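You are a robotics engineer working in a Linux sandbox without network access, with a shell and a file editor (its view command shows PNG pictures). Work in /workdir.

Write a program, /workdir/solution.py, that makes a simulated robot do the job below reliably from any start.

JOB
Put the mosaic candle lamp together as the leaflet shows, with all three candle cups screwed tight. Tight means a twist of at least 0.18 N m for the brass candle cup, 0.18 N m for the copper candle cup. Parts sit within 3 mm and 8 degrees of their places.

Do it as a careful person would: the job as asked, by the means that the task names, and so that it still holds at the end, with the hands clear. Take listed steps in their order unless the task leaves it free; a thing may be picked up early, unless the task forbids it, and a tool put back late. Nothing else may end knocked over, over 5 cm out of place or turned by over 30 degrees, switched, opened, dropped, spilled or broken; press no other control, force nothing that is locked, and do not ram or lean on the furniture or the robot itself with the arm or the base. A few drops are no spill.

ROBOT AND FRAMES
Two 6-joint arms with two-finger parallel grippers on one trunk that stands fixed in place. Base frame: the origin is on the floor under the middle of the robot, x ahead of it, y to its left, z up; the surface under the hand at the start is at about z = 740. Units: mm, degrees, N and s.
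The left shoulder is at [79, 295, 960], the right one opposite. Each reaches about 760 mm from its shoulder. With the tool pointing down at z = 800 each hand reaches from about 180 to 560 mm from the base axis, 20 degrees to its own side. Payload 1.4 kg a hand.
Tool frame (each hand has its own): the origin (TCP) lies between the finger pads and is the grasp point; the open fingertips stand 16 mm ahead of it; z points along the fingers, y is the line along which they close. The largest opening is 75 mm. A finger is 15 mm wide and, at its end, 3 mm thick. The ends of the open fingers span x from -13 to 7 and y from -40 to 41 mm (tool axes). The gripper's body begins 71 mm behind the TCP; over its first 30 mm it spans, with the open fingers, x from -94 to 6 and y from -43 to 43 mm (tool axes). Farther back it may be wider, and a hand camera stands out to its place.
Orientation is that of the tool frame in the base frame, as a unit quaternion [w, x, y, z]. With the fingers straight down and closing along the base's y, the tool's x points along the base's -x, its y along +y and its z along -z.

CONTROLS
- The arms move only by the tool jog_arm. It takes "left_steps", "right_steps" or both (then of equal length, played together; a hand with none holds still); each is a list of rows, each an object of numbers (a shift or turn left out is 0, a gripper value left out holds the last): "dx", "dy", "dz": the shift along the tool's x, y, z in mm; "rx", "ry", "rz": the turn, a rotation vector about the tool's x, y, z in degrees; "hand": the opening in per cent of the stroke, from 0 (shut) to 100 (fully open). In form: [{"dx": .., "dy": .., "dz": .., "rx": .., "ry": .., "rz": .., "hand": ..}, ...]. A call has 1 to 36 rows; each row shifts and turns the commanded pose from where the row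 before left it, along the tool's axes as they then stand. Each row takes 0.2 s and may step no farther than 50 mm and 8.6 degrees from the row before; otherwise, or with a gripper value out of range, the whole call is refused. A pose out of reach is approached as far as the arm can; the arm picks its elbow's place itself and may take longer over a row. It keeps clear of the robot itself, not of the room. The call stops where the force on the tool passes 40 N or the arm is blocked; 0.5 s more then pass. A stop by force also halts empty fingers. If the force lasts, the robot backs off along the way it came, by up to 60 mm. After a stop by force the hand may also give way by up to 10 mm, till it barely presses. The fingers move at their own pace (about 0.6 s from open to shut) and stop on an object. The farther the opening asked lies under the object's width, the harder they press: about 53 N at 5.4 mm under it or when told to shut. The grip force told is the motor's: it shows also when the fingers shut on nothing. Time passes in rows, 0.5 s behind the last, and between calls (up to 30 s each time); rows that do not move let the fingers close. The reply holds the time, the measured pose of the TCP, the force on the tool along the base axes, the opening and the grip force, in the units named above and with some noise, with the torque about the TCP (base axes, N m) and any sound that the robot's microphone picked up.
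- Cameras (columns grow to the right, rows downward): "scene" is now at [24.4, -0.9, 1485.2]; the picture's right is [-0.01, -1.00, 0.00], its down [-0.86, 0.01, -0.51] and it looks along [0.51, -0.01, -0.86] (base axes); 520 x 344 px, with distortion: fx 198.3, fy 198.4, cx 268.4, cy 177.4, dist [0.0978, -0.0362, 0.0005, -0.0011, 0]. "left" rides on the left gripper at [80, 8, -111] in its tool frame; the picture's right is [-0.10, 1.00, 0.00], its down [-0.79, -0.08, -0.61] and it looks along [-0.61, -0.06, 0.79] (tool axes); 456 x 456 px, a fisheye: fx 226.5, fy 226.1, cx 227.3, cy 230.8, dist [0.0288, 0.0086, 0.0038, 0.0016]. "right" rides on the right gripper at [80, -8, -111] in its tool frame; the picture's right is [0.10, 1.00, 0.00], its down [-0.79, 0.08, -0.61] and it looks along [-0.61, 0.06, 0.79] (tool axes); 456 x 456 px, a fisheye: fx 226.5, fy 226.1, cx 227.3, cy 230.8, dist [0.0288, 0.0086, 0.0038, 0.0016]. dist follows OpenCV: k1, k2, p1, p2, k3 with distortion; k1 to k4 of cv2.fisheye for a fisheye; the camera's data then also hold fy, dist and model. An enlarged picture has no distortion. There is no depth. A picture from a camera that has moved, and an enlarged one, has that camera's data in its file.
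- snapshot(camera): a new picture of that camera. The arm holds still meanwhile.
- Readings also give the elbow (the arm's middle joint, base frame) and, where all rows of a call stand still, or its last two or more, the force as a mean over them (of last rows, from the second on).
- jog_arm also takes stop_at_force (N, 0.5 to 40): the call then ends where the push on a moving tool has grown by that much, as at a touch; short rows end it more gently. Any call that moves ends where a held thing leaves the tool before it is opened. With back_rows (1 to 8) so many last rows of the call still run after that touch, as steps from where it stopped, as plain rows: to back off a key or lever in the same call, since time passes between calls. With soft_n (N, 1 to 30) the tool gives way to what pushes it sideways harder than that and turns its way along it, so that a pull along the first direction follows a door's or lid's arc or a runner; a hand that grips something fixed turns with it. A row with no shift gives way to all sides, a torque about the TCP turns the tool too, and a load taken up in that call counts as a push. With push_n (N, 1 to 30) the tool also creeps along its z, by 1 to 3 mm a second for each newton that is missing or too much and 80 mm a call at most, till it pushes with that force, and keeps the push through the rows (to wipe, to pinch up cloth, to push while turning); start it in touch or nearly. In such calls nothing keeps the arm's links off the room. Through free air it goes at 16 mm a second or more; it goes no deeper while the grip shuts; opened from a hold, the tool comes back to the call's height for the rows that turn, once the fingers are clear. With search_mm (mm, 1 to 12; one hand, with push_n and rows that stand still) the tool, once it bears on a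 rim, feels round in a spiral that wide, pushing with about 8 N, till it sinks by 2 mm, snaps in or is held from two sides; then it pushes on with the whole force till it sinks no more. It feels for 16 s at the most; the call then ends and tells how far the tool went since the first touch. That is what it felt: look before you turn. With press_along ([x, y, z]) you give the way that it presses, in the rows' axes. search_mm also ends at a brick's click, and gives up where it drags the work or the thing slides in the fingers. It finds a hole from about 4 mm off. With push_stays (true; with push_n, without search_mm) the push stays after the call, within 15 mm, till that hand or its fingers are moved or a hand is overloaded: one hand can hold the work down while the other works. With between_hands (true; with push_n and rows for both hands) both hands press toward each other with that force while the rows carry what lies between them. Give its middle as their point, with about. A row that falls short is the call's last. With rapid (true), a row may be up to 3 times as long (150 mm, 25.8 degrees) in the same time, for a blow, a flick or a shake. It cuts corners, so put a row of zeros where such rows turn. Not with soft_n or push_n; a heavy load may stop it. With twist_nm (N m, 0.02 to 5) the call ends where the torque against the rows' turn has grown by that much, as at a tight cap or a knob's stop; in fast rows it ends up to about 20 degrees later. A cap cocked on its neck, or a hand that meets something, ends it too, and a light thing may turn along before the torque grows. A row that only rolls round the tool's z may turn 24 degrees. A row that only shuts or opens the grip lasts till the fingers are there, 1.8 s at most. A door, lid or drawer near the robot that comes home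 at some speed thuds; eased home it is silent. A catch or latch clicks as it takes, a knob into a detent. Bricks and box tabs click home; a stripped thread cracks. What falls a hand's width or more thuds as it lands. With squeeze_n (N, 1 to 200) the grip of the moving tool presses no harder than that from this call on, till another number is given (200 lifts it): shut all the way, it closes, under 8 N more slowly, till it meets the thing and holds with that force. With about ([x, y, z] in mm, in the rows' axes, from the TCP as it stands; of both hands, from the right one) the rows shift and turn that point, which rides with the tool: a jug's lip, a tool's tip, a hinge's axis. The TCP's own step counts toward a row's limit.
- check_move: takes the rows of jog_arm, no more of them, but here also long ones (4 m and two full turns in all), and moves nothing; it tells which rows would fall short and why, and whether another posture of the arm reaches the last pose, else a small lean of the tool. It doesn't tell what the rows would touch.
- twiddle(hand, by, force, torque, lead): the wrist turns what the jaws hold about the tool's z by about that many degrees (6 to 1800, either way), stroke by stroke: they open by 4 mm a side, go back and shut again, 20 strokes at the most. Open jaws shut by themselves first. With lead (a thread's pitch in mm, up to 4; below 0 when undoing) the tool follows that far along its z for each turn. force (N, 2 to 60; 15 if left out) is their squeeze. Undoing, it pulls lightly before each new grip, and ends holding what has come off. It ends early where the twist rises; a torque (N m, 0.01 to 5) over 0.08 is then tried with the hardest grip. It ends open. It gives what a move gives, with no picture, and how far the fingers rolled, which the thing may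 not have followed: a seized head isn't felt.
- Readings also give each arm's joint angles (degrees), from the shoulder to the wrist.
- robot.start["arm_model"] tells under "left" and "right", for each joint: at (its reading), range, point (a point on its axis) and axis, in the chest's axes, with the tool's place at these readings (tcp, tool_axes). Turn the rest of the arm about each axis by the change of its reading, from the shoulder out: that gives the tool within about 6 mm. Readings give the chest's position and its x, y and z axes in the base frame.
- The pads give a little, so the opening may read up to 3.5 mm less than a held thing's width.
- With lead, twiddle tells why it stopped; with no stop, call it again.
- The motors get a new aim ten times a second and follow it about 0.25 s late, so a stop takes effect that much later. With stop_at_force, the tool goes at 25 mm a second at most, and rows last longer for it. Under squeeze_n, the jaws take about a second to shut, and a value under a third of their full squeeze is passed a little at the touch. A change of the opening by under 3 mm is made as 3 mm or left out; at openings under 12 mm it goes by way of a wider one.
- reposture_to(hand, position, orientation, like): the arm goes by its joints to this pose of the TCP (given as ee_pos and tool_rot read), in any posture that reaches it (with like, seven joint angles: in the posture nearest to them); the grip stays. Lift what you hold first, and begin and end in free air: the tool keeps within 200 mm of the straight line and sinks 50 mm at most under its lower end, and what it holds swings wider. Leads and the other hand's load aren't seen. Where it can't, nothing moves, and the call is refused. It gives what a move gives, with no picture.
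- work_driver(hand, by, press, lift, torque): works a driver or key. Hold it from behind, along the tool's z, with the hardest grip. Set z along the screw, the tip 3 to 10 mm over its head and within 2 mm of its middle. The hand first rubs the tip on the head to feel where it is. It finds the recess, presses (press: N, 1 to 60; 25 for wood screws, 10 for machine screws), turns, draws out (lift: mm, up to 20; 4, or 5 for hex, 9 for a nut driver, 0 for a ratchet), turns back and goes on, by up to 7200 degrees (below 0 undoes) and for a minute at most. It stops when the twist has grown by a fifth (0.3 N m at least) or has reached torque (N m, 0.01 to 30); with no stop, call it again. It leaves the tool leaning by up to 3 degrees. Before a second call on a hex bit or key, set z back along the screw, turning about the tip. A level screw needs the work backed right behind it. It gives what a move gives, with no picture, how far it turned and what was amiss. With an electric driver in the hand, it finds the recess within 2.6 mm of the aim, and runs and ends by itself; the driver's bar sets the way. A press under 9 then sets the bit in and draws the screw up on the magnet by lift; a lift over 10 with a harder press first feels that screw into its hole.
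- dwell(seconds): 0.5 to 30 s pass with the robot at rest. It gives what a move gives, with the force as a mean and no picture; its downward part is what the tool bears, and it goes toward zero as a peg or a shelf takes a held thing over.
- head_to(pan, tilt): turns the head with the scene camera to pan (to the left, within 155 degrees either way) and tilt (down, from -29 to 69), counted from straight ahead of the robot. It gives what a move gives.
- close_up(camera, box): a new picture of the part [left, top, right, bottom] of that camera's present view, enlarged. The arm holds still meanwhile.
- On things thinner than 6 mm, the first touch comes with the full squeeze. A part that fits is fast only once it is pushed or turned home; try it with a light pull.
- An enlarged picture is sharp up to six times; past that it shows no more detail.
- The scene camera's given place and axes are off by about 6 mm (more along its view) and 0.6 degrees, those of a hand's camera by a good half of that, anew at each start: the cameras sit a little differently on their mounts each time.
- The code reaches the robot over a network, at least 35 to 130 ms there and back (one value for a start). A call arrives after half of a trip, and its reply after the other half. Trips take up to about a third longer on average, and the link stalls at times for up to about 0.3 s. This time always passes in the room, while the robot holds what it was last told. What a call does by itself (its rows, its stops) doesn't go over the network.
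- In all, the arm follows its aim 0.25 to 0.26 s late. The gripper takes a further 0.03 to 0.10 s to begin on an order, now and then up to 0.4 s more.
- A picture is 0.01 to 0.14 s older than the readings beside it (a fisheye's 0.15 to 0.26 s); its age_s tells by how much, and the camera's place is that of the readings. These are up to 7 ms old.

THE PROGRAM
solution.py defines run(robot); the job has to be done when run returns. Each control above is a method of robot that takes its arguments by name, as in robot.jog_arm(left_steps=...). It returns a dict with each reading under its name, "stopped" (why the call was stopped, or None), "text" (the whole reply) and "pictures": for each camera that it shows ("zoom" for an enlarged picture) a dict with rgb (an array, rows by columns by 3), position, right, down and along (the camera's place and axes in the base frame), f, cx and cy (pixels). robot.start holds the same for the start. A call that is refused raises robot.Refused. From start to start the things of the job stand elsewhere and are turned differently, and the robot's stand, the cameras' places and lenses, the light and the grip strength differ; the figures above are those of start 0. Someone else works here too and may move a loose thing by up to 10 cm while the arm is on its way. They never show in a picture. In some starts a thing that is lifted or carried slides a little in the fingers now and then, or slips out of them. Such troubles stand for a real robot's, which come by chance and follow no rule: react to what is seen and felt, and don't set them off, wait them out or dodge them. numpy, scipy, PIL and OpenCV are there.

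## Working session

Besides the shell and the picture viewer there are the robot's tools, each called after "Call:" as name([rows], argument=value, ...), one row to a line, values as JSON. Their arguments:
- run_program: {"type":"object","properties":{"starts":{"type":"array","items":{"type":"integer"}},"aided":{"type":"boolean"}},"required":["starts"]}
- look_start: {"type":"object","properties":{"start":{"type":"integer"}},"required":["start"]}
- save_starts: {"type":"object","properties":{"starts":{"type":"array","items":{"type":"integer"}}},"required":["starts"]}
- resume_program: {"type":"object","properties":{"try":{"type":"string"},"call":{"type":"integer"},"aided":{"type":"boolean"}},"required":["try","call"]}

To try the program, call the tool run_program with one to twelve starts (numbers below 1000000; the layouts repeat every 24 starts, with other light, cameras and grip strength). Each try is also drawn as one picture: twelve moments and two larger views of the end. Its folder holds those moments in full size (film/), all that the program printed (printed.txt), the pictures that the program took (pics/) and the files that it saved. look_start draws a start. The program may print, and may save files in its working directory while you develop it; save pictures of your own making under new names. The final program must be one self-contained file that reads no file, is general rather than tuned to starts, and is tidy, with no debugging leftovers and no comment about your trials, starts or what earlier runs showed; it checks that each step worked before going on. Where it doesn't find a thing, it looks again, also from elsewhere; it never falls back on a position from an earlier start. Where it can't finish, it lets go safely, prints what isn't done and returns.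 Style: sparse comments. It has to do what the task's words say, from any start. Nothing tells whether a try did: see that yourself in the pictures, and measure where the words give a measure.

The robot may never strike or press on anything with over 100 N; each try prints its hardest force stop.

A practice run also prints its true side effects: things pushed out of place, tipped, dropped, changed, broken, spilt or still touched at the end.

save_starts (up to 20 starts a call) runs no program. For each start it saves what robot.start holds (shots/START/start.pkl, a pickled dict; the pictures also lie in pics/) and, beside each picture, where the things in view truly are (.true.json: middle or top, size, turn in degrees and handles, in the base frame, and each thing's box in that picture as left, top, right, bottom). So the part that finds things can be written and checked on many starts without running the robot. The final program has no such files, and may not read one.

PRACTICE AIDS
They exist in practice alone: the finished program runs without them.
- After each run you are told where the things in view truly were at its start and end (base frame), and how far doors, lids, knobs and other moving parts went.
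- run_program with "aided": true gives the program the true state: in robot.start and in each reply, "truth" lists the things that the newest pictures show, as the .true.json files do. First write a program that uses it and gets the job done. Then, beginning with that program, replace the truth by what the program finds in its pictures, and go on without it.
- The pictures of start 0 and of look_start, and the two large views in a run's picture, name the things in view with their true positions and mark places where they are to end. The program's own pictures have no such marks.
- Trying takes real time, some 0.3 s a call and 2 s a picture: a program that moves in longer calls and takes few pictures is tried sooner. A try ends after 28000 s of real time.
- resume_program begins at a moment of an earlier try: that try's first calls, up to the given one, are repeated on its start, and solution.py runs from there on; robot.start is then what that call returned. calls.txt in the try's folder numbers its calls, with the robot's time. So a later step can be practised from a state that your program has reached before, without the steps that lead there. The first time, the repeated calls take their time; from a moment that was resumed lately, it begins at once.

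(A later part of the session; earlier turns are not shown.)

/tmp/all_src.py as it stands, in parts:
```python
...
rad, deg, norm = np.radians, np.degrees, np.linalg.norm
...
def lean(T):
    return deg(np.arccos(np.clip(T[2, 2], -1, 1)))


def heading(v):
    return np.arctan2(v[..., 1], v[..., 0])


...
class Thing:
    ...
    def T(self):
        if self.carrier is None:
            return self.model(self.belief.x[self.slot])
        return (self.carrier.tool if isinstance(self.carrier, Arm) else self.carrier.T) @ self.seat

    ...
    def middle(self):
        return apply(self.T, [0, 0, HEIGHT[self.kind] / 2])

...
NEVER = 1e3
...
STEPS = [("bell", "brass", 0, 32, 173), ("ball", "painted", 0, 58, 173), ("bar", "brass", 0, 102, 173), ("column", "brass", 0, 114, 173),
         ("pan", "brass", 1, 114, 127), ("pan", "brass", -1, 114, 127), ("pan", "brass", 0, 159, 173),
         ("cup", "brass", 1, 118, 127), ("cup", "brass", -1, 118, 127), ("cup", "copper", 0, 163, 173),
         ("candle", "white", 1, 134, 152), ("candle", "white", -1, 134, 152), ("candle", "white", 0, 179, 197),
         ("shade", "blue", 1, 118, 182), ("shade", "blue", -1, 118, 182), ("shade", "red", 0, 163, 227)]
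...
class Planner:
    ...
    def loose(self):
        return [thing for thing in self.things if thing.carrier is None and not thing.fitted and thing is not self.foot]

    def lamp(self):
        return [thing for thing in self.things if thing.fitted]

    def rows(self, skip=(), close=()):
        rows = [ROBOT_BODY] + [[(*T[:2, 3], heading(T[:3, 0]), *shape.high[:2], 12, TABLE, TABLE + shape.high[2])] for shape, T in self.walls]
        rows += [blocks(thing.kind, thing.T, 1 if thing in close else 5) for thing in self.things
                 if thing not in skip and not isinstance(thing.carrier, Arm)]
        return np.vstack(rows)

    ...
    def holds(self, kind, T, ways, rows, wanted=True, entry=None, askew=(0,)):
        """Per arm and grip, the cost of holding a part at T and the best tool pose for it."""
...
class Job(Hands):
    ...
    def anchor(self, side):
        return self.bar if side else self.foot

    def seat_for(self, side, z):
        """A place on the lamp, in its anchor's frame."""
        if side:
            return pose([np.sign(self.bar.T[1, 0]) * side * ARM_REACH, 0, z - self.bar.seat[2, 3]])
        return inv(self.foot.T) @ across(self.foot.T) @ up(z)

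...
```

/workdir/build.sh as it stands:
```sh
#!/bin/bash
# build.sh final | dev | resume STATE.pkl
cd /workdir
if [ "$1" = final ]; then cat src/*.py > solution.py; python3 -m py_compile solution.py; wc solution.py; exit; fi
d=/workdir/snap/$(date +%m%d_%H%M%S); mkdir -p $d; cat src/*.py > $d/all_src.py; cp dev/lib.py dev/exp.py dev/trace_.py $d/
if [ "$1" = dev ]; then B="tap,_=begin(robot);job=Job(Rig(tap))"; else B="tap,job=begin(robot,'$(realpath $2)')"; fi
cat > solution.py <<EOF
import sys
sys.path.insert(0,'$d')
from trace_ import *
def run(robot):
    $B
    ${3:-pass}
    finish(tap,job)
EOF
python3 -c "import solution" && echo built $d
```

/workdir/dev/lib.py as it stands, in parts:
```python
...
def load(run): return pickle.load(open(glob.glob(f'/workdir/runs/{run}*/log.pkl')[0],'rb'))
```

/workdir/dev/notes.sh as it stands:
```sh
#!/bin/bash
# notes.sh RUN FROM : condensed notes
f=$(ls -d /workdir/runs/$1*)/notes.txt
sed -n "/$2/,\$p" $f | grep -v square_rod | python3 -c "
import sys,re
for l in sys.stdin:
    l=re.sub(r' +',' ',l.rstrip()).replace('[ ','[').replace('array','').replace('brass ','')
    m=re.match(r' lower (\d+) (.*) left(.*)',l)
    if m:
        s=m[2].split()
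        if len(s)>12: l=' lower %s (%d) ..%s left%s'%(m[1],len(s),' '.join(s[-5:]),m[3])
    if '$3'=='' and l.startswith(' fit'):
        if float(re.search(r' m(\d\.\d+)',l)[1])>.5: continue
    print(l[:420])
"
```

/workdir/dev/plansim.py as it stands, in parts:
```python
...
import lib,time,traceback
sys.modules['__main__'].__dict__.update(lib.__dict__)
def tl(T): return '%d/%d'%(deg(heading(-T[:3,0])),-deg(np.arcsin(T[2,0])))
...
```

```bash
cd /workdir && sed -i "s/^sys.modules\['__main__'\].__dict__.update(lib.__dict__)$//" dev/plansim.py && OMP_NUM_THREADS=1 python3 dev/plansim.py [10,0] [0] v
```

```text
10 0 ok done 16 moves 30 worst 31 stroke 228 86s pan@302,23:l -89/0>0/0@440,300 w59 15 | bell@386,26:l -129/0>90/0@480,380 w43 15 | foot@508,36~:l -71/66>-101/66@289,60 w8 7 | bell@479,378!:l -90/-21>61/-21 w43 10 | ball@526,212!:l 90/-19>61/-19 w50 10 | bar@548,407:l -32/15>0/15@360,440 w32 19 | bar@359,437!:l 0/0>-88/0 w32 11 | column@642,184:l 9/42>0/42@480,200 w28 19 | column@481,195!:l -59/5>-78/5 w28 10 | pan@319,321!:l -70/0>-98/0 w59 9 | pan@668,81:l -20/42>-59/42@420,-120 w59 19 | pan@418,-122!:r 100/0>141/0 w59 9 | pan@443,300!:l 20/15>-58/15 w59 10 | shade@570,-230:r 10/15>20/15@340,-360 w60 15 | cup@490,-295:r -64/48>-120/-39@260,-440 w27 14 | cup@649,-213:r 32/44>-33/44@529,-246 w34 31 | cup@516,-271:r 54/48>-69/-39@480,100 w27 20 | cup@480,98!:l 70/0>-128/0 w28 11 | screw 232 | cup@261,-441!:r -9/0>-48/0 w28 11 | screw 228 | T:moved copper cup>[ 368. -202.] | cup@367,-202:r 91/2>80/2@277,-276 w27 27 | cup@267,-268:l -99/44>90/-43@400,220 w27 20 | cup@400,221!:l -60/0>-148/0 w28 11 | screw 228 | candle@727,8:l -20/61>-59/61@460,260 w18 20 | candle@459,260!:l 69/0>51/0 w18 10 | candle@479,-178!:r 49/15>71/15 w18 10 | candle@382,-52!:l -110/15>-48/15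 w18 11 | shade@576,-122!:r -20/30>51/30 w60 10 | shade@339,-360!:r -20/10>31/10 w60 10 | shade@507,-459!:r 0/30>71/30 w60 10
0 0 ok done 16 moves 28 worst 35 stroke 228 74s bell@313,102:l -89/0>0/0@360,320 w43 15 | foot@549,65~:r 24/56>69/56@270,30 w8 7 | bell@360,318!:l 110/-21>66/-21 w43 10 | ball@442,225!:l 90/-19>66/-19 w50 10 | bar@634,378~:l -8/42>23/42@587,417 w8 10 | bar@590,414:l -47/42>-60/42@380,120 w32 21 | bar@382,120!:l -59/0>-93/0 w32 12 | column@309,-73!:l -10/5>-83/5 w28 11 | pan@409,449!:l -70/0>66/0 w59 10 | pan@256,260!:l 69/15>-53/15 w59 10 | pan@561,275!:l 0/15>-43/15 w59 10 | cup@670,-160:r 3/53>21/53@427,-415 w34 32 | shade@573,-93:r 30/30>90/30@340,-220 w60 15 | cup@669,-87:r -20/54>117/54@347,224 w27 35 | cup@352,250:l 97/-33>-70/55@340,240 w27 19 | cup@340,241!:l -59/0>66/0 w28 11 | screw 232 | cup@410,-405:r -85/44>-130/-43@340,-420 w27 19 | cup@341,-416!:r -9/0>146/0 w28 11 | screw 232 | cup@445,-282:r -15/2>-70/2@254,-284 w27 29 | cup@260,-283:r -70/-32>70/55@460,240 w27 21 | cup@459,237!:l 89/0>66/0 w28 13 | screw 228 | T:moved white candle>[489. 216.] | candle@488,216!:l 93/0>76/0 w18 11 | candle@379,-320!:r 0/15>36/15 w18 10 | candle@410,-81!:l -90/30>-83/30 w18 11 | shade@343,-220!:r 69/42>26/42 w60 11 | shade@692,-254!:r -10/50>26/50 w60 11 | shade@490,-125!:r -29/30>46/30 w60 10
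```

```bash
cd /workdir && ./build.sh dev && mkdir -p /tmp/ps && cat > dev/bg_plansim.sh <<'EOF'
#!/bin/bash
# bg_plansim.sh LAYOUTS SEEDS TAG
d=/tmp/ps/$3; mkdir -p $d; cat /workdir/src/*.py > $d/all_src.py; cp /workdir/dev/lib.py $d/; sed "s#/workdir/dev#$d#" /workdir/dev/plansim.py > $d/plansim.py
cd $d; OMP_NUM_THREADS=1 OPENBLAS_NUM_THREADS=1 nohup nice -n 15 python3 plansim.py "$1" "$2" > out.txt 2>&1 &
EOF
chmod +x dev/bg_plansim.sh; dev/bg_plansim.sh "[0,1,2,4,5,6,7,8,9,10,11,12,13]" "range(1,5)" a; sleep 1; echo started
```

```text
built /workdir/snap/1227_102531
started
```

Call:
run_program(starts=[14,15,16,17,18,19,34,27], aided=true)

```text
start 14: the program ran to its end; ended at 1940 s after 1347 calls; force stops 0; side effects: none; picture: runs/029_start14/film.png
truly, at the start (base frame, mm): lamp foot middle [477.0, -85.0, 826.0], turned -77.0 degrees; brass bell middle [299.0, 82.0, 753.0], turned -116.0 degrees; painted ball middle [554.0, 325.0, 762.0], turned -111.0 degrees; arm bar middle [638.0, 89.0, 752.0], turned -102.0 degrees; brass column middle [445.0, 57.0, 762.0], turned -75.0 degrees; drip pan middle [423.0, 328.0, 746.0], turned -110.0 degrees; short candle middle [718.0, -263.0, 761.0], turned -104.0 degrees; blue mosaic shade middle [434.0, -474.0, 780.0], turned -16.0 degrees; drip pan middle [290.0, 217.0, 746.0], turned -100.0 degrees; short candle middle [413.0, -310.0, 761.0], turned -37.0 degrees; blue mosaic shade middle [641.0, -170.0, 780.0], turned -161.0 degrees; drip pan middle [504.0, 166.0, 746.0], turned 70.0 degrees; short candle middle [467.0, -199.0, 761.0], turned -55.0 degrees; red mosaic shade middle [648.0, -314.0, 780.0], turned -61.0 degrees; brass candle cup middle [534.0, 68.0, 754.0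], turned 119.0 degrees; brass candle cup middle [344.0, -385.0, 754.0], turned 146.0 degrees
truly, at the end (base frame, mm): lamp foot middle [296.0, -78.0, 826.0], turned -62.0 degrees; brass bell middle [296.0, -77.0, 785.0], turned -139.0 degrees; painted ball middle [296.0, -78.0, 820.0], turned 37.0 degrees; arm bar middle [296.0, -78.0, 854.0], turned 116.0 degrees; brass column middle [296.0, -77.0, 876.0], turned -121.0 degrees; drip pan middle [254.0, 8.0, 860.0], turned 96.0 degrees; short candle middle [296.0, -78.0, 940.0], turned -37.0 degrees; blue mosaic shade middle [339.0, -162.0, 898.0], turned -19.0 degrees; drip pan middle [296.0, -77.0, 905.0], turned -64.0 degrees; short candle middle [339.0, -163.0, 895.0], turned 30.0 degrees; blue mosaic shade middle [254.0, 8.0, 898.0], turned -126.0 degrees; drip pan middle [338.0, -163.0, 860.0], turned 56.0 degrees; short candle middle [254.0, 8.0, 895.0], turned -72.0 degrees; red mosaic shade middle [297.0, -77.0, 943.0], turned 26.0 degrees; brass candle cup middle [254.0, 8.0, 875.0], turned -6.0 degrees; brass candle cup middle [338.0, -163.0, 875.0], turned 15.0 degrees

start 15: the program ran to its end; ended at 1871 s after 1328 calls; force stops 0; side effects: none; picture: runs/029_start15/film.png
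truly, at the start (base frame, mm): lamp foot middle [550.0, -70.0, 826.0], turned -90.0 degrees; brass bell middle [452.0, 87.0, 753.0], turned 113.0 degrees; painted ball middle [416.0, 181.0, 762.0], turned -80.0 degrees; arm bar middle [531.0, 184.0, 752.0], turned -93.0 degrees; brass column middle [529.0, -175.0, 762.0], turned 98.0 degrees; drip pan middle [314.0, 260.0, 746.0], turned 3.0 degrees; short candle middle [460.0, -435.0, 761.0], turned -9.0 degrees; blue mosaic shade middle [627.0, -251.0, 780.0], turned -179.0 degrees; drip pan middle [694.0, -70.0, 746.0], turned -52.0 degrees; short candle middle [387.0, -17.0, 761.0], turned -144.0 degrees; blue mosaic shade middle [708.0, -164.0, 780.0], turned 11.0 degrees; drip pan middle [574.0, 374.0, 746.0], turned -157.0 degrees; short candle middle [431.0, -122.0, 761.0], turned 138.0 degrees; red mosaic shade middle [621.0, -444.0, 780.0], turned -139.0 degrees; brass candle cup middle [375.0, -193.0, 754.0], turned -173.0 degrees; brass candle cup middle [558.0, -291.0, 754.0], turned 42.0 degrees
truly, at the end (base frame, mm): lamp foot middle [306.0, 3.0, 826.0], turned -44.0 degrees; brass bell middle [306.0, 3.0, 785.0], turned -12.0 degrees; painted ball middle [306.0, 3.0, 820.0], turned 84.0 degrees; arm bar middle [306.0, 3.0, 854.0], turned -133.0 degrees; brass column middle [306.0, 3.0, 876.0], turned 115.0 degrees; drip pan middle [306.0, 4.0, 905.0], turned 18.0 degrees; short candle middle [242.0, -67.0, 895.0], turned 88.0 degrees; blue mosaic shade middle [243.0, -66.0, 898.0], turned -100.0 degrees; drip pan middle [241.0, -67.0, 860.0], turned 102.0 degrees; short candle middle [306.0, 3.0, 940.0], turned -108.0 degrees; blue mosaic shade middle [370.0, 74.0, 898.0], turned 107.0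 degrees; drip pan middle [370.0, 73.0, 860.0], turned 102.0 degrees; red mosaic shade middle [307.0, 4.0, 943.0], turned -63.0 degrees; brass candle cup middle [371.0, 73.0, 875.0], turned 61.0 degrees; copper candle cup middle [306.0, 3.0, 920.0], turned 31.0 degrees

start 16: the program ran to its end; ended at 1767 s after 1281 calls; force stops 0; side effects: none; picture: runs/029_start16/film.png
truly, at the start (base frame, mm): lamp foot middle [366.0, -59.0, 826.0], turned -74.0 degrees; brass bell middle [508.0, 230.0, 753.0], turned 59.0 degrees; painted ball middle [410.0, 190.0, 762.0], turned -134.0 degrees; arm bar middle [633.0, 307.0, 752.0], turned -98.0 degrees; brass column middle [615.0, 99.0, 762.0], turned 62.0 degrees; drip pan middle [388.0, 296.0, 746.0], turned -156.0 degrees; short candle middle [638.0, -132.0, 761.0], turned -172.0 degrees; blue mosaic shade middle [491.0, -444.0, 780.0], turned -112.0 degrees; drip pan middle [435.0, 103.0, 746.0], turned 170.0 degrees; short candle middle [472.0, -179.0, 761.0], turned 41.0 degrees; blue mosaic shade middle [667.0, -291.0, 780.0], turned -164.0 degrees; drip pan middle [531.0, 354.0, 746.0], turned -99.0 degrees; short candle middle [288.0, -207.0, 761.0], turned -8.0 degrees; red mosaic shade middle [439.0, -264.0, 780.0], turned 93.0 degrees; brass candle cup middle [724.0, -99.0, 754.0], turned 76.0 degrees; brass candle cup middle [556.0, -317.0, 754.0], turned 107.0 degrees
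truly, at the end (base frame, mm): lamp foot middle [279.0, 9.0, 826.0], turned -84.0 degrees; brass bell middle [279.0, 8.0, 785.0], turned 27.0 degrees; painted ball middle [279.0, 9.0, 820.0], turned 37.0 degrees; arm bar middle [279.0, 8.0, 854.0], turned -84.0 degrees; brass column middle [279.0, 9.0, 876.0], turned -15.0 degrees; drip pan middle [279.0, 9.0, 905.0], turned -141.0 degrees; short candle middle [270.0, 103.0, 895.0], turned -75.0 degrees; blue mosaic shade middle [290.0, -85.0, 898.0], turned -88.0 degrees; drip pan middle [289.0, -86.0, 860.0], turned -174.0 degrees; short candle middle [279.0, 9.0, 940.0], turned 27.0 degrees; blue mosaic shade middle [271.0, 104.0, 898.0], turned -49.0 degrees; drip pan middle [270.0, 103.0, 860.0], turned -122.0 degrees; short candle middle [289.0, -86.0, 895.0], turned 159.0 degrees; red mosaic shade middle [279.0, 11.0, 943.0], turned 139.0 degrees; brass candle cup middle [270.0, 103.0, 875.0], turned 35.0 degrees; brass candle cup middle [288.0, -86.0, 875.0], turned -27.0 degrees

start 17: the program ran to its end; ended at 2121 s after 1437 calls; force stops 0; side effects: none; picture: runs/029_start17/film.png
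truly, at the start (base frame, mm): lamp foot middle [500.0, -74.0, 826.0], turned -93.0 degrees; brass bell middle [375.0, 22.0, 753.0], turned -63.0 degrees; painted ball middle [500.0, 92.0, 762.0], turned -41.0 degrees; arm bar middle [633.0, 172.0, 752.0], turned -100.0 degrees; brass column middle [610.0, -38.0, 762.0], turned -20.0 degrees; drip pan middle [245.0, 184.0, 746.0], turned -18.0 degrees; short candle middle [512.0, -530.0, 761.0], turned -173.0 degrees; blue mosaic shade middle [724.0, -63.0, 780.0], turned -125.0 degrees; drip pan middle [395.0, 188.0, 746.0], turned 33.0 degrees; short candle middle [447.0, -239.0, 761.0], turned -25.0 degrees; blue mosaic shade middle [568.0, -278.0, 780.0], turned -10.0 degrees; drip pan middle [545.0, 353.0, 746.0], turned -14.0 degrees; short candle middle [609.0, -178.0, 761.0], turned 159.0 degrees; red mosaic shade middle [517.0, -418.0, 780.0], turned -62.0 degrees; brass candle cup middle [330.0, -201.0, 754.0], turned -20.0 degrees; brass candle cup middle [360.0, -134.0, 754.0], turned -150.0 degrees
truly, at the end (base frame, mm): lamp foot middle [296.0, 16.0, 826.0], turned -47.0 degrees; brass bell middle [295.0, 16.0, 785.0], turned -72.0 degrees; painted ball middle [296.0, 16.0, 820.0], turned 150.0 degrees; arm bar middle [295.0, 16.0, 854.0], turned 132.0 degrees; brass column middle [295.0, 16.0, 876.0], turned -26.0 degrees; drip pan middle [359.0, -54.0, 860.0], turned 30.0 degrees; short candle middle [359.0, -54.0, 895.0], turned -131.0 degrees; blue mosaic shade middle [232.0, 86.0, 898.0], turned -92.0 degrees; drip pan middle [295.0, 16.0, 905.0], turned -54.0 degrees; short candle middle [295.0, 17.0, 940.0], turned -49.0 degrees; blue mosaic shade middle [360.0, -53.0, 898.0], turned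 32.0 degrees; drip pan middle [231.0, 86.0, 860.0], turned -41.0 degrees; short candle middle [231.0, 86.0, 895.0], turned -89.0 degrees; red mosaic shade middle [295.0, 17.0, 943.0], turned 0.0 degrees

start 18: the program ran to its end; ended at 459 s after 344 calls; force stops 0; side effects: none; picture: runs/029_start18/film.png
truly, at the start (base frame, mm): lamp foot middle [382.0, -8.0, 826.0], turned -101.0 degrees; brass bell middle [529.0, -83.0, 753.0], turned -80.0 degrees; painted ball middle [405.0, 461.0, 762.0], turned -101.0 degrees; arm bar middle [542.0, 297.0, 752.0], turned -109.0 degrees; brass column middle [547.0, 55.0, 762.0], turned -174.0 degrees; drip pan middle [274.0, 342.0, 746.0], turned -91.0 degrees; short candle middle [416.0, 107.0, 761.0], turned -147.0 degrees; blue mosaic shade middle [616.0, -90.0, 780.0], turned -58.0 degrees; drip pan middle [326.0, 225.0, 746.0], turned 169.0 degrees; short candle middle [485.0, 130.0, 761.0], turned 17.0 degrees; blue mosaic shade middle [464.0, -419.0, 780.0], turned 26.0 degrees; drip pan middle [678.0, 100.0, 746.0], turned -174.0 degrees; short candle middle [518.0, -229.0, 761.0], turned -88.0 degrees; red mosaic shade middle [700.0, -194.0, 780.0], turned 55.0 degrees; brass candle cup middle [264.0, -279.0, 754.0], turned -136.0 degrees; brass candle cup middle [393.0, -193.0, 754.0], turned 135.0 degrees
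truly, at the end (base frame, mm): lamp foot middle [282.0, -13.0, 826.0], turned -90.0 degrees; brass bell middle [282.0, -12.0, 785.0], turned 97.0 degrees; painted ball middle [282.0, -12.0, 820.0], turned 29.0 degrees; arm bar middle [282.0, -13.0, 854.0], turned -90.0 degrees; brass column middle [282.0, -13.0, 876.0], turned 166.0 degrees; drip pan middle [281.0, 82.0, 860.0], turned 178.0 degrees; short candle middle [416.0, 107.0, 761.0], turned -147.0 degrees; blue mosaic shade middle [616.0, -90.0, 780.0], turned -58.0 degrees; drip pan middle [326.0, 225.0, 746.0], turned 169.0 degrees; short candle middle [485.0, 130.0, 761.0], turned 17.0 degrees; blue mosaic shade middle [464.0, -419.0, 780.0], turned 26.0 degrees; drip pan middle [678.0, 100.0, 746.0], turned -174.0 degrees; short candle middle [518.0, -229.0, 761.0], turned -88.0 degrees; red mosaic shade middle [700.0, -194.0, 780.0], turned 55.0 degrees; brass candle cup middle [264.0, -279.0, 754.0], turned -136.0 degrees; brass candle cup middle [393.0, -193.0, 754.0], turned 135.0 degrees

start 19: the program ran to its end; ended at 2100 s after 1519 calls; force stops 1, the hardest at 40 N; side effects: none; picture: runs/029_start19/film.png
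truly, at the start (base frame, mm): lamp foot middle [660.0, -173.0, 826.0], turned 3.0 degrees; brass bell middle [552.0, 353.0, 753.0], turned 42.0 degrees; painted ball middle [479.0, 219.0, 762.0], turned -69.0 degrees; arm bar middle [660.0, 199.0, 752.0], turned -84.0 degrees; brass column middle [402.0, 25.0, 762.0], turned 3.0 degrees; drip pan middle [440.0, 114.0, 746.0], turned 167.0 degrees; short candle middle [380.0, -48.0, 761.0], turned 65.0 degrees; blue mosaic shade middle [310.0, -19.0, 780.0], turned -165.0 degrees; drip pan middle [544.0, 15.0, 746.0], turned -108.0 degrees; short candle middle [423.0, -44.0, 761.0], turned -39.0 degrees; blue mosaic shade middle [520.0, -102.0, 780.0], turned -66.0 degrees; drip pan middle [392.0, 316.0, 746.0], turned 61.0 degrees; short candle middle [611.0, -323.0, 761.0], turned -93.0 degrees; red mosaic shade middle [445.0, -312.0, 780.0], turned -162.0 degrees; brass candle cup middle [405.0, -238.0, 754.0], turned 160.0 degrees; brass candle cup middle [539.0, -319.0, 754.0], turned -158.0 degrees
truly, at the end (base frame, mm): lamp foot middle [262.0, -29.0, 826.0], turned 58.0 degrees; brass bell middle [262.0, -29.0, 785.0], turned -12.0 degrees; painted ball middle [262.0, -29.0, 820.0], turned 92.0 degrees; arm bar middle [262.0, -29.0, 854.0], turned 57.0 degrees; brass column middle [262.0, -29.0, 876.0], turned 56.0 degrees; drip pan middle [262.0, -29.0, 905.0], turned 123.0 degrees; short candle middle [209.0, -108.0, 895.0], turned -159.0 degrees; blue mosaic shade middle [314.0, 51.0, 898.0], turned -173.0 degrees; drip pan middle [210.0, -108.0, 860.0], turned -103.0 degrees; short candle middle [314.0, 50.0, 895.0], turned 23.0 degrees; blue mosaic shade middle [209.0, -108.0, 898.0], turned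 61.0 degrees; drip pan middle [314.0, 50.0, 860.0], turned -48.0 degrees; short candle middle [262.0, -29.0, 940.0], turned -4.0 degrees; red mosaic shade middle [263.0, -28.0, 943.0], turned -152.0 degrees; brass candle cup middle [314.0, 50.0, 875.0], turned -57.0 degrees; brass candle cup middle [210.0, -109.0, 875.0], turned -70.0 degrees

start 34: the program ran to its end; ended at 2078 s after 1321 calls; force stops 0; side effects: none; picture: runs/029_start34/film.png
truly, at the start (base frame, mm): lamp foot middle [507.0, 37.0, 826.0], turned -90.0 degrees; brass bell middle [391.0, 26.0, 753.0], turned 73.0 degrees; painted ball middle [525.0, 210.0, 762.0], turned -29.0 degrees; arm bar middle [546.0, 409.0, 752.0], turned -33.0 degrees; brass column middle [643.0, 185.0, 762.0], turned 26.0 degrees; drip pan middle [302.0, 27.0, 746.0], turned -174.0 degrees; short candle middle [382.0, -51.0, 761.0], turned 77.0 degrees; blue mosaic shade middle [577.0, -118.0, 780.0], turned 11.0 degrees; drip pan middle [667.0, 83.0, 746.0], turned -28.0 degrees; short candle middle [723.0, 10.0, 761.0], turned -120.0 degrees; blue mosaic shade middle [570.0, -225.0, 780.0], turned 83.0 degrees; drip pan middle [320.0, 319.0, 746.0], turned 151.0 degrees; short candle middle [477.0, -178.0, 761.0], turned 12.0 degrees; red mosaic shade middle [509.0, -456.0, 780.0], turned 6.0 degrees; brass candle cup middle [650.0, -213.0, 754.0], turned 122.0 degrees; brass candle cup middle [492.0, -293.0, 754.0], turned -62.0 degrees
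truly, at the end (base frame, mm): lamp foot middle [279.0, 43.0, 826.0], turned -82.0 degrees; brass bell middle [280.0, 42.0, 785.0], turned -92.0 degrees; painted ball middle [280.0, 42.0, 820.0], turned 47.0 degrees; arm bar middle [279.0, 43.0, 854.0], turned -83.0 degrees; drip pan middle [279.0, 43.0, 905.0], turned -77.0 degrees; short candle middle [382.0, -51.0, 761.0], turned 77.0 degrees; blue mosaic shade middle [577.0, -118.0, 780.0], turned 11.0 degrees; drip pan middle [290.0, -51.0, 860.0], turned -121.0 degrees; short candle middle [723.0, 10.0, 761.0], turned -120.0 degrees; blue mosaic shade middle [343.0, -358.0, 780.0], turned 93.0 degrees; drip pan middle [268.0, 138.0, 860.0], turned 127.0 degrees; short candle middle [477.0, -178.0, 761.0], turned 12.0 degrees; red mosaic shade middle [509.0, -456.0, 780.0], turned 6.0 degrees; brass candle cup middle [267.0, 137.0, 875.0], turned 120.0 degrees; brass candle cup middle [273.0, -44.0, 878.0], turned -162.0 degrees; copper candle cup middle [383.0, -243.0, 754.0], turned -103.0 degrees

start 27: the program ran to its end; ended at 1837 s after 1262 calls; force stops 0; side effects: none; picture: runs/029_start27/film.png
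truly, at the start (base frame, mm): lamp foot middle [365.0, 64.0, 826.0], turned -66.0 degrees; brass bell middle [394.0, -120.0, 753.0], turned 3.0 degrees; painted ball middle [577.0, 135.0, 762.0], turned -16.0 degrees; arm bar middle [420.0, 420.0, 752.0], turned 169.0 degrees; brass column middle [503.0, -72.0, 762.0], turned -124.0 degrees; drip pan middle [550.0, 303.0, 746.0], turned -149.0 degrees; short candle middle [649.0, -326.0, 761.0], turned -90.0 degrees; blue mosaic shade middle [686.0, -25.0, 780.0], turned 2.0 degrees; drip pan middle [447.0, 292.0, 746.0], turned 169.0 degrees; short candle middle [445.0, -370.0, 761.0], turned -3.0 degrees; blue mosaic shade middle [511.0, -233.0, 780.0], turned -2.0 degrees; drip pan middle [643.0, 308.0, 746.0], turned 176.0 degrees; short candle middle [495.0, 27.0, 761.0], turned -115.0 degrees; red mosaic shade middle [273.0, -326.0, 780.0], turned -57.0 degrees; brass candle cup middle [634.0, 45.0, 754.0], turned 88.0 degrees; brass candle cup middle [474.0, -143.0, 754.0], turned -166.0 degrees
truly, at the end (base frame, mm): lamp foot middle [285.0, 10.0, 826.0], turned -92.0 degrees; brass bell middle [285.0, 10.0, 785.0], turned 22.0 degrees; painted ball middle [285.0, 11.0, 820.0], turned -57.0 degrees; arm bar middle [285.0, 10.0, 854.0], turned 88.0 degrees; brass column middle [285.0, 10.0, 876.0], turned -56.0 degrees; drip pan middle [285.0, 11.0, 905.0], turned 160.0 degrees; short candle middle [285.0, 10.0, 940.0], turned -12.0 degrees; blue mosaic shade middle [290.0, 105.0, 898.0], turned 89.0 degrees; drip pan middle [281.0, -85.0, 860.0], turned -178.0 degrees; short candle middle [281.0, -84.0, 895.0], turned 85.0 degrees; blue mosaic shade middle [281.0, -84.0, 898.0], turned 16.0 degrees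; drip pan middle [289.0, 105.0, 860.0], turned 84.0 degrees; short candle middle [288.0, 105.0, 895.0], turned -108.0 degrees; red mosaic shade middle [286.0, 11.0, 943.0], turned -79.0 degrees; brass candle cup middle [289.0, 105.0, 875.0], turned -148.0 degrees; brass candle cup middle [281.0, -85.0, 875.0], turned 51.0 degrees
```

```bash
cd /workdir; grep -E "TROUBLE|CRASH|GAVE|DONE|STOP|SURVEY" runs/029_start*/notes.txt | grep -v "it sank and" | cut -c10-130 | uniq -c -f2 ; cat /tmp/ps/a/out.txt | cut -c1-260
```

```text
      1 start14/notes.txt:SURVEY 11 17 missing []
      1 start14/notes.txt:DONE
      1 start15/notes.txt:SURVEY 11 17 missing []
      1 start15/notes.txt:DONE
      1 start16/notes.txt:SURVEY 11 17 missing []
      1 start16/notes.txt:TROUBLE 500 the brass cup lies the other way round
      1 start16/notes.txt:DONE
      1 start17/notes.txt:SURVEY 11 17 missing []
      1 start17/notes.txt:TROUBLE 61 the brass bell is not where it was
      1 start17/notes.txt:SURVEY 73 17 missing []
      2 start17/notes.txt:TROUBLE 572 the brass cup lies the other way round
      1 start17/notes.txt:DONE
      1 start18/notes.txt:SURVEY 11 17 missing []
     17 start18/notes.txt:TROUBLE 343 no way to move the brass pan
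      1 start19/notes.txt:SURVEY 11 17 missing []
      1 start19/notes.txt:   STOP 260 jog_arm stopped in row 6 (right hand): the force on the tool passed its limit at 40 N (the 
      1 start19/notes.txt:   STOP 279 jog_arm stopped in row 8 (left hand): the held thing left the tool; the commanded pose is n
      1 start19/notes.txt:TROUBLE 279 the brass bell has slipped
      1 start19/notes.txt:SURVEY 289 17 missing []
      1 start19/notes.txt:TROUBLE 861 the brass cup lies the other way round
      1 start19/notes.txt:DONE
      1 start27/notes.txt:SURVEY 11 17 missing []
      1 start27/notes.txt:TROUBLE 448 the brass cup lies the other way round
      1 start27/notes.txt:DONE
      1 start34/notes.txt:SURVEY 11 17 missing []
      1 start34/notes.txt:TROUBLE 131 the hand missed the brass foot
      1 start34/notes.txt:TROUBLE 137 the brass foot is not where it was
      1 start34/notes.txt:SURVEY 147 17 missing []
      1 start34/notes.txt:TROUBLE 975 the brass cup is not in its place
      1 start34/notes.txt:SURVEY 998 16 missing ['brass cup']
      1 start34/notes.txt:TROUBLE 998 no brass cup is to be seen
      1 start34/notes.txt:SURVEY 1021 16 missing ['brass cup']
      1 start34/notes.txt:TROUBLE 1021 no brass cup is to be seen
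      1 start34/notes.txt:SURVEY 1044 16 missing ['brass cup']
      1 start34/notes.txt:TROUBLE 1044 no brass cup is to be seen
      1 start34/notes.txt:SURVEY 1067 16 missing ['brass cup']
      1 start34/notes.txt:TROUBLE 1067 no brass cup is to be seen
      1 start34/notes.txt:SURVEY 1090 16 missing ['brass cup']
      1 start34/notes.txt:TROUBLE 1090 no brass cup is to be seen
      1 start34/notes.txt:SURVEY 1113 16 missing ['brass cup']
      1 start34/notes.txt:TROUBLE 1113 no brass cup is to be seen
      1 start34/notes.txt:SURVEY 1136 16 missing ['brass cup']
      1 start34/notes.txt:TROUBLE 1136 no brass cup is to be seen
      1 start34/notes.txt:SURVEY 1159 16 missing ['brass cup']
      1 start34/notes.txt:TROUBLE 1159 no brass cup is to be seen
      1 start34/notes.txt:SURVEY 1182 16 missing ['brass cup']
      1 start34/notes.txt:TROUBLE 1182 no brass cup is to be seen
      1 start34/notes.txt:SURVEY 1205 16 missing ['brass cup']
      1 start34/notes.txt:TROUBLE 1205 no brass cup is to be seen
      1 start34/notes.txt:SURVEY 1228 16 missing ['brass cup']
      1 start34/notes.txt:TROUBLE 1228 no brass cup is to be seen
      1 start34/notes.txt:SURVEY 1251 16 missing ['brass cup']
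      1 start34/notes.txt:TROUBLE 1251 no brass cup is to be seen
      1 start34/notes.txt:SURVEY 1274 16 missing ['brass cup']
      1 start34/notes.txt:TROUBLE 1274 no brass cup is to be seen
      1 start34/notes.txt:SURVEY 1297 16 missing ['brass cup']
      1 start34/notes.txt:TROUBLE 1297 no brass cup is to be seen
      1 start34/notes.txt:SURVEY 1320 16 missing ['brass cup']
      2 start34/notes.txt:TROUBLE 1320 no brass cup is to be seen
0 1 FAIL no way to move the brass bell done 0 moves 2 worst 15 stroke 999 136s {'T:slipped brass bell>[334. 110.] 180': 1, 'T:no way to move the brass bell': 15}
1 1 FAIL no way to move the brass bell done 0 moves 9 worst 15 stroke 999 171s {'T:slipped brass bell>[384. 370.] 180': 1, 'T:moved painted ball>[401. 532.]': 1, 'T:no way to move the brass bell': 14}
2 1 FAIL no way to move the brass cup done 7 moves 17 worst 32 stroke 999 51s {'T:slipped brass pan>[316.   4.] 0': 1, 'T:moved brass pan>[ 379. -244.]': 1, 'T:slipped brass cup>[ 739. -119.] 88': 1, 'T:no way to move the brass cup': 15}
4 1 FAIL no way to move the red shade done 15 moves 31 worst 40 stroke 228 101s {'T:slipped brass column>[444. 183.] 90': 1, 'T:no free way for the left arm': 1, 'T:moved brass cup>[238. 376.]': 1, 'T:slipped red shade>[ 763. -188.] 90': 1, 'T:no way to move t
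5 1 missing done 0 moves 0 worst 0 stroke 999 0s {}
6 1 ok done 16 moves 32 worst 33 stroke 228 108s {'T:slipped brass bell>[ 313. -456.] 0': 1, 'T:moved brass cup>[488.  95.]': 1, 'T:slipped blue shade>[ 653. -182.] 180': 1, 'T:slipped blue shade>[ 675. -199.] 0': 1, 'T:slipped red shade>[ 497. -235.] 0': 1}
7 1 ok done 16 moves 28 worst 28 stroke 232 86s {'T:moved white candle>[390.  46.]': 1}
8 1 missing done 0 moves 0 worst 0 stroke 999 0s {}
9 1 FAIL no way to move the brass pan done 6 moves 18 worst 27 stroke 999 80s {'T:slipped painted ball>[304.  69.] 90': 1, 'T:slipped painted ball>[295. 425.] 180': 1, 'T:slipped painted ball>[295. 419.] 180': 1, 'T:moved brass column>[463. -57.]': 1, 'T:slipp
10 1 ok done 16 moves 34 worst 30 stroke 228 120s {'T:moved brass cup>[ 459. -374.]': 1, 'T:slipped copper cup>[ 404. -231.] 88': 1, 'T:slipped white candle>[450. 213.] 0': 1, 'T:slipped white candle>[ 512. -200.] 90': 1}
11 1 ok done 16 moves 34 worst 28 stroke 228 123s {'T:slipped blue shade>[327.  36.] 0': 1, 'T:slipped brass pan>[529. 449.] 0': 1, 'T:moved brass pan>[470. 391.]': 1, 'T:slipped brass cup>[514. -77.] 88': 1, 'T:slipped brass cup>[419. 424.] 88': 1, 'T:slipped
12 1 ok done 16 moves 28 worst 29 stroke 228 84s {'T:moved brass bar>[677.  91.]': 1, 'T:slipped brass cup>[ 487. -180.] 88': 1}
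13 1 ok done 16 moves 36 worst 34 stroke 228 111s {'T:slipped brass bar>[574. 217.] 0': 1, 'T:moved brass bar>[529. 253.]': 1, 'T:slipped brass column>[377. 205.] 0': 1, 'T:slipped brass pan>[545. 469.] 0': 1, 'T:slipped blue shade>[455. 416.] 0': 1, 'T:slippe
0 2 ok done 16 moves 29 worst 37 stroke 228 78s {'T:moved brass bell>[306.  16.]': 1}
1 2 ok done 16 moves 27 worst 27 stroke 228 59s {'T:moved brass bar>[305. 257.]': 1}
2 2 ok done 16 moves 25 worst 31 stroke 232 46s {'T:moved painted ball>[313. 210.]': 1}
4 2 ok done 16 moves 28 worst 28 stroke 228 60s {'T:moved copper cup>[ 706. -248.]': 1}
5 2 missing done 0 moves 0 worst 0 stroke 999 0s {}
6 2 ok done 16 moves 28 worst 33 stroke 232 84s {'T:moved brass cup>[ 342. -395.]': 1}
7 2 ok done 16 moves 27 worst 28 stroke 228 72s {'T:moved blue shade>[ 368. -147.]': 1}
8 2 missing done 0 moves 0 worst 0 stroke 999 0s {}
9 2 ok done 16 moves 26 worst 22 stroke 228 68s {'T:moved copper cup>[464. -94.]': 1}
10 2 ok done 16 moves 29 worst 30 stroke 228 73s {'T:moved brass bar>[381. 537.]': 1}
11 2 ok done 16 moves 25 worst 23 stroke 228 60s {}
12 2 ok done 16 moves 28 worst 29 stroke 228 69s {'T:moved brass bell>[333. -11.]': 1}
13 2 ok done 16 moves 27 worst 30 stroke 228 62s {'T:moved brass bar>[533. 251.]': 1}
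0 3 ok done 16 moves 29 worst 32 stroke 228 79s {'T:slipped brass pan>[249. 273.] 0': 1, 'T:slipped copper cup>[ 306. -266.] 180': 1}
1 3 ok done 16 moves 27 worst 27 stroke 228 67s {'T:moved brass bell>[342. 298.]': 1}
2 3 ok done 16 moves 30 worst 31 stroke 232 57s {'T:slipped brass bar>[475.  95.] 0': 1, 'T:slipped brass column>[496. 361.] 90': 1, 'T:moved copper cup>[370. 247.]': 1, 'T:slipped blue shade>[ 321. -140.] 0': 1, 'T:slipped blue shade>[ 512. -182.] 0': 1}
4 3 FAIL no way to move the brass bell done 0 moves 3 worst 15 stroke 999 79s {'T:slipped brass bell>[297. 381.] 114': 1, 'T:no way to move the brass bell': 15}
5 3 missing done 0 moves 0 worst 0 stroke 999 0s {}
6 3 ok done 16 moves 31 worst 33 stroke 228 115s {'T:slipped brass bell>[ 356. -113.] 0': 1, 'T:slipped brass cup>[ 276. -390.] 88': 1, 'T:moved copper cup>[301. 280.]': 1}
7 3 FAIL no way to move the brass pan done 5 moves 13 worst 21 stroke 999 26s {'T:slipped brass pan>[514. 306.] 0': 1, 'T:slipped brass pan>[505. 303.] 180': 1, 'T:no way to move the brass pan': 14}
8 3 missing done 0 moves 0 worst 0 stroke 999 0s {}
9 3 ok done 16 moves 36 worst 30 stroke 228 120s {'T:slipped brass column>[460. 128.] 0': 1, 'T:slipped brass column>[447. 111.] 0': 1, 'T:moved brass pan>[500. 339.]': 1, 'T:slipped brass cup>[ 607. -193.] 88': 1, 'T:slipped brass cup>[368. 209.] 180': 1, 'T:
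10 3 ok done 16 moves 29 worst 31 stroke 232 78s {'T:moved brass bell>[536. 331.]': 1}
11 3 ok done 16 moves 31 worst 31 stroke 232 88s {'T:moved brass bar>[460.  27.]': 1, 'T:slipped brass cup>[503. 333.] 88': 1, 'T:slipped red shade>[ 579. -273.] 0': 1}
12 3 FAIL no way to move the brass pan done 6 moves 13 worst 19 stroke 999 16s {'T:moved brass bell>[307.   4.]': 1, 'T:slipped painted ball>[486. 220.] 0': 1, 'T:slipped brass pan>[305. 186.] 180': 1, 'T:no way to move the brass pan': 15}
13 3 ok done 16 moves 28 worst 29 stroke 228 62s {'T:moved brass column>[398. 118.]': 1, 'T:slipped brass pan>[576. -13.] 0': 1, 'T:slipped brass cup>[286. -75.] 0': 1}
0 4 ok done 16 moves 27 worst 33 stroke 228 78s {'T:moved copper cup>[497. 307.]': 1}
1 4 ok done 16 moves 27 worst 27 stroke 228 73s {'T:moved brass pan>[488. 127.]': 1}
2 4 ok done 16 moves 27 worst 31 stroke 232 71s {'T:moved copper cup>[ 363. -371.]': 1}
4 4 ok done 16 moves 29 worst 38 stroke 228 89s {'T:moved white candle>[544. -42.]': 1}
5 4 missing done 0 moves 0 worst 0 stroke 999 0s {}
6 4 ok done 16 moves 28 worst 34 stroke 72 78s {'T:moved white candle>[ 316. -300.]': 1}
7 4 ok done 16 moves 25 worst 28 stroke 228 61s {}
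8 4 missing done 0 moves 0 worst 0 stroke 999 0s {}
9 4 ok done 16 moves 26 worst 22 stroke 228 61s {'T:moved brass bell>[500. -95.]': 1}
10 4 FAIL no way to move the white candle done 10 moves 22 worst 30 stroke 228 67s {'T:moved brass pan>[328. 248.]': 1, 'T:no way to move the white candle': 16}
11 4 ok done 16 moves 25 worst 22 stroke 228 63s {'T:moved painted ball>[368. 350.]': 1}
12 4 ok done 16 moves 27 worst 28 stroke 228 71s {'T:moved white candle>[ 505. -272.]': 1}
13 4 ok done 16 moves 29 worst 28 stroke 232 78s {'T:moved brass bar>[381. 449.]': 1}
```

```bash
cd /workdir && cat > dev/why.py <<'EOF'
"""why.py RUN STATE : tells why the next step finds no move"""
import sys;sys.path.insert(0,'/workdir/dev')
from lib import *
def tl(T): return '%d/%d'%(deg(heading(-T[:3,0])),-deg(np.arcsin(T[2,0])))
def why(job):
    kind,colour,side,z,top=STEPS[job.done]
    print([(t.kind,*t.middle[:2].round().astype(int).tolist(),round(lean(t.T))) for t in job.things],'bar',deg(heading(job.bar.T[:3,0])).round())
    target=job.anchor(side).T@job.seat_for(side,z)
    for t in [t for t in job.loose() if (t.kind,t.colour)==(kind,colour)]:
        ways=job.ways(t);last=np.array([g.fitting for g in ways])
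        for name,R in (('pick',job.rows([t])),('pick, no loose',job.rows(job.loose())),('pick, nothing',job.rows(job.things))):
            c,tools=job.holds(kind,t.T,ways,R)
            print(t,t.middle.round(),name,[(int(a),int(g),float(c[a,g].round(1)),tl(tools[a,g])) for a,g in np.argwhere(c<NEVER)][:8])
    c,tools=job.holds(kind,target,ways,job.rows([t],job.lamp()),last<NEVER,top-z+22)
    print('target',target[:3,3].round(),[(int(a),int(g),float(c[a,g].round(1)),tl(tools[a,g])) for a,g in np.argwhere(c<NEVER)])
if __name__=='__main__':
    job,_=pickle.load(open(glob.glob('/workdir/runs/%s*/state_%s.pkl'%(sys.argv[1],sys.argv[2]))[0],'rb'));why(job)
EOF
python3 dev/why.py 029_start18 05 | cut -c1-600; dev/notes.sh 029_start34 "CHECKPOINT 08 " 2>/dev/null | grep -v genexpr | head -50
```

```text
[('shade', 700, -194, 0), ('cup', 636, 28, 88), ('candle', 415, 107, 0), ('candle', 483, 130, 0), ('column', 280, -12, 0), ('candle', 518, -230, 0), ('foot', 280, -12, 0), ('cup', 263, -280, 88), ('pan', 279, 81, 0), ('pan', 324, 226, 0), ('pan', 678, 102, 0), ('shade', 464, -420, 0), ('bell', 280, -12, 0), ('shade', 616, -90, 0), ('cup', 392, -193, 88), ('ball', 280, -12, 0), ('bar', 279, -14, 0)] bar 90.0
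brass pan [324. 226. 746.] pick [(0, 0, 2.3, '-89/0'), (0, 1, 2.3, '80/-29'), (0, 4, 2.3, '-79/42'), (0, 5, 2.3, '-59/15'), (0, 6, 2.3, '80/-14'), (0, 7, 2.3, '-79/50'), (0, 10, 2.3, '-79/30'), (1, 1, 7.5, '-59/-29')]
brass pan [324. 226. 746.] pick, no loose [(0, 0, 2.3, '-89/0'), (0, 1, 2.3, '80/-29'), (0, 4, 2.3, '-79/42'), (0, 5, 2.3, '-59/15'), (0, 6, 2.3, '80/-14'), (0, 7, 2.3, '-79/50'), (0, 10, 2.3, '-79/30'), (1, 1, 6.2, '-59/-29')]
brass pan [324. 226. 746.] pick, nothing [(0, 0, 2.3, '-89/0'), (0, 1, 2.3, '80/-29'), (0, 4, 2.3, '50/42'), (0, 5, 2.3, '-59/15'), (0, 6, 2.3, '-79/-14'), (0, 7, 2.3, '-79/50'), (0, 10, 2.3, '-79/30'), (1, 1, 6.2, '-59/-29')]
brass pan [678. 102. 746.] pick []
brass pan [678. 102. 746.] pick, no loose []
brass pan [678. 102. 746.] pick, nothing []
target [ 278. -109.  854.] [(0, 0, 4.6, '39/0'), (0, 5, 3.1, '-60/15'), (0, 6, 4.1, '39/-14'), (0, 10, 3.1, '-110/30'), (1, 0, 3.1, '-50/0'), (1, 5, 3.1, '-30/15'), (1, 6, 3.1, '139/-14'), (1, 10, 3.1, '39/30')]
CHECKPOINT 08 call 919
TAKE 919 cup [259. -303. 757.] right 19/0 > 145/0 [293. -48. 858.] w 28 cost 11
 lower 930 4.0/4.1 4.0/4.0 2.0/2.7 left -1.5 miss [1.27 0.14 -1.45 0.03 -0.1 0.13] F [0.2, -0.3, 1.4]
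 took gap 25.7 truth (([3.2, 0.3, 0. ]), 61.0, 0)
 seat True gap 25.7 mid [1.09 0.13 8.34] lean 0.2
 seat True gap 25.7 mid [-0.43 0.94 8.42] lean 0.4
 seat True gap 25.7 mid [1.44 -0.26 8.44] lean 0.4
 seat True gap 25.7 mid [1.2 -0.25 8.54] lean 0.2
 seat True gap 25.7 mid [1.34 -0.22 8.56] lean 0.1
 lower 960 (13) ..2.0/1.8 2.0/1.0 2.0/1.1 2.0/1.3 -2.8/-0.5 left 0.8 miss [2. 0.88 0.83 0.16 -0.87 0.05] F [0.9, -1.0, 5.4]
 fit 0961_387_inspect cup m0.43 n 301 s7 [-0.44 1.72 -3.54 0.88 0.48 0.25]
 inspect 961 cup (([1.6, -0.1, 2. ]), 1.1)
 inspect 966 cup None
 inspect 969 cup None
 inspect 972 cup None
 inspect 975 cup None
TROUBLE 975 the cup is not in its place
SURVEY 998 16 missing ['cup']
 LAMP [279.0, 43.0, 826.0] -82.0 0 [('bell', 1.0, -1.0, 45.0, 0), ('ball', 1.0, -1.0, 80.0, 0), ('bar', 0.0, 0.0, 114.0, 0), ('pan', 0.0, 0.0, 165.0, 0), ('pan', 11.0, -94.0, 120.0, 0), ('pan', -11.0, 95.0, 120.0, 0), ('cup', -12.0, 94.0, 135.0, 0), ('cup', -6.0, -87.0, 138.0, 54)]
TIME 1425.7
CHECKPOINT 08 call 998
TROUBLE 998 no cup is to be seen
SURVEY 1021 16 missing ['cup']
 LAMP [279.0, 43.0, 826.0] -82.0 0 [('bell', 1.0, -1.0, 45.0, 0), ('ball', 1.0, -1.0, 80.0, 0), ('bar', 0.0, 0.0, 114.0, 0), ('pan', 0.0, 0.0, 165.0, 0), ('pan', 11.0, -94.0, 120.0, 0), ('pan', -11.0, 95.0, 120.0, 0), ('cup', -12.0, 94.0, 135.0, 0), ('cup', -6.0, -87.0, 138.0, 54)]
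TIME 1471.6
CHECKPOINT 08 call 1021
TROUBLE 1021 no cup is to be seen
SURVEY 1044 16 missing ['cup']
 LAMP [279.0, 43.0, 826.0] -82.0 0 [('bell', 1.0, -1.0, 45.0, 0), ('ball', 1.0, -1.0, 80.0, 0), ('bar', 0.0, 0.0, 114.0, 0), ('pan', 0.0, 0.0, 165.0, 0), ('pan', 11.0, -94.0, 120.0, 0), ('pan', -11.0, 95.0, 120.0, 0), ('cup', -12.0, 94.0, 135.0, 0), ('cup', -6.0, -87.0, 138.0, 54)]
TIME 1517.7
CHECKPOINT 08 call 1044
TROUBLE 1044 no cup is to be seen
SURVEY 1067 16 missing ['cup']
 LAMP [279.0, 43.0, 826.0] -82.0 0 [('bell', 1.0, -1.0, 45.0, 0), ('ball', 1.0, -1.0, 80.0, 0), ('bar', 0.0, 0.0, 114.0, 0), ('pan', 0.0, 0.0, 165.0, 0), ('pan', 11.0, -94.0, 120.0, 0), ('pan', -11.0, 95.0, 120.0, 0), ('cup', -12.0, 94.0, 135.0, 0), ('cup', -6.0, -87.0, 138.0, 54)]
TIME 1563.9
CHECKPOINT 08 call 1067
TROUBLE 1067 no cup is to be seen
SURVEY 1090 16 missing ['cup']
 LAMP [279.0, 43.0, 826.0] -82.0 0 [('bell', 1.0, -1.0, 45.0, 0), ('ball', 1.0, -1.0, 80.0, 0), ('bar', 0.0, 0.0, 114.0, 0), ('pan', 0.0, 0.0, 165.0, 0), ('pan', 11.0, -94.0, 120.0, 0), ('pan', -11.0, 95.0, 120.0, 0), ('cup', -12.0, 94.0, 135.0, 0), ('cup', -6.0, -87.0, 138.0, 54)]
TIME 1610.2
CHECKPOINT 08 call 1090
TROUBLE 1090 no cup is to be seen
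SURVEY 1113 16 missing ['cup']
 LAMP [279.0, 43.0, 826.0] -82.0 0 [('bell', 1.0, -1.0, 45.0, 0), ('ball', 1.0, -1.0, 80.0, 0), ('bar', 0.0, 0.0, 114.0, 0), ('pan', 0.0, 0.0, 165.0, 0), ('pan', 11.0, -94.0, 120.0, 0), ('pan', -11.0, 95.0, 120.0, 0), ('cup', -12.0, 94.0, 135.0, 0), ('cup', -6.0, -87.0, 138.0, 54)]
TIME 1656.4
CHECKPOINT 08 call 1113
TROUBLE 1113 no cup is to be seen
SURVEY 1136 16 missing ['cup']
 LAMP [279.0, 43.0, 826.0] -82.0 0 [('bell', 1.0, -1.0, 45.0, 0), ('ball', 1.0, -1.0, 80.0, 0), ('bar', 0.0, 0.0, 114.0, 0), ('pan', 0.0, 0.0, 165.0, 0), ('pan', 11.0, -94.0, 120.0, 0), ('pan', -11.0, 95.0, 120.0, 0), ('cup', -12.0, 94.0, 135.0, 0), ('cup', -6.0, -87.0, 138.0, 54)]
TIME 1702.8
```

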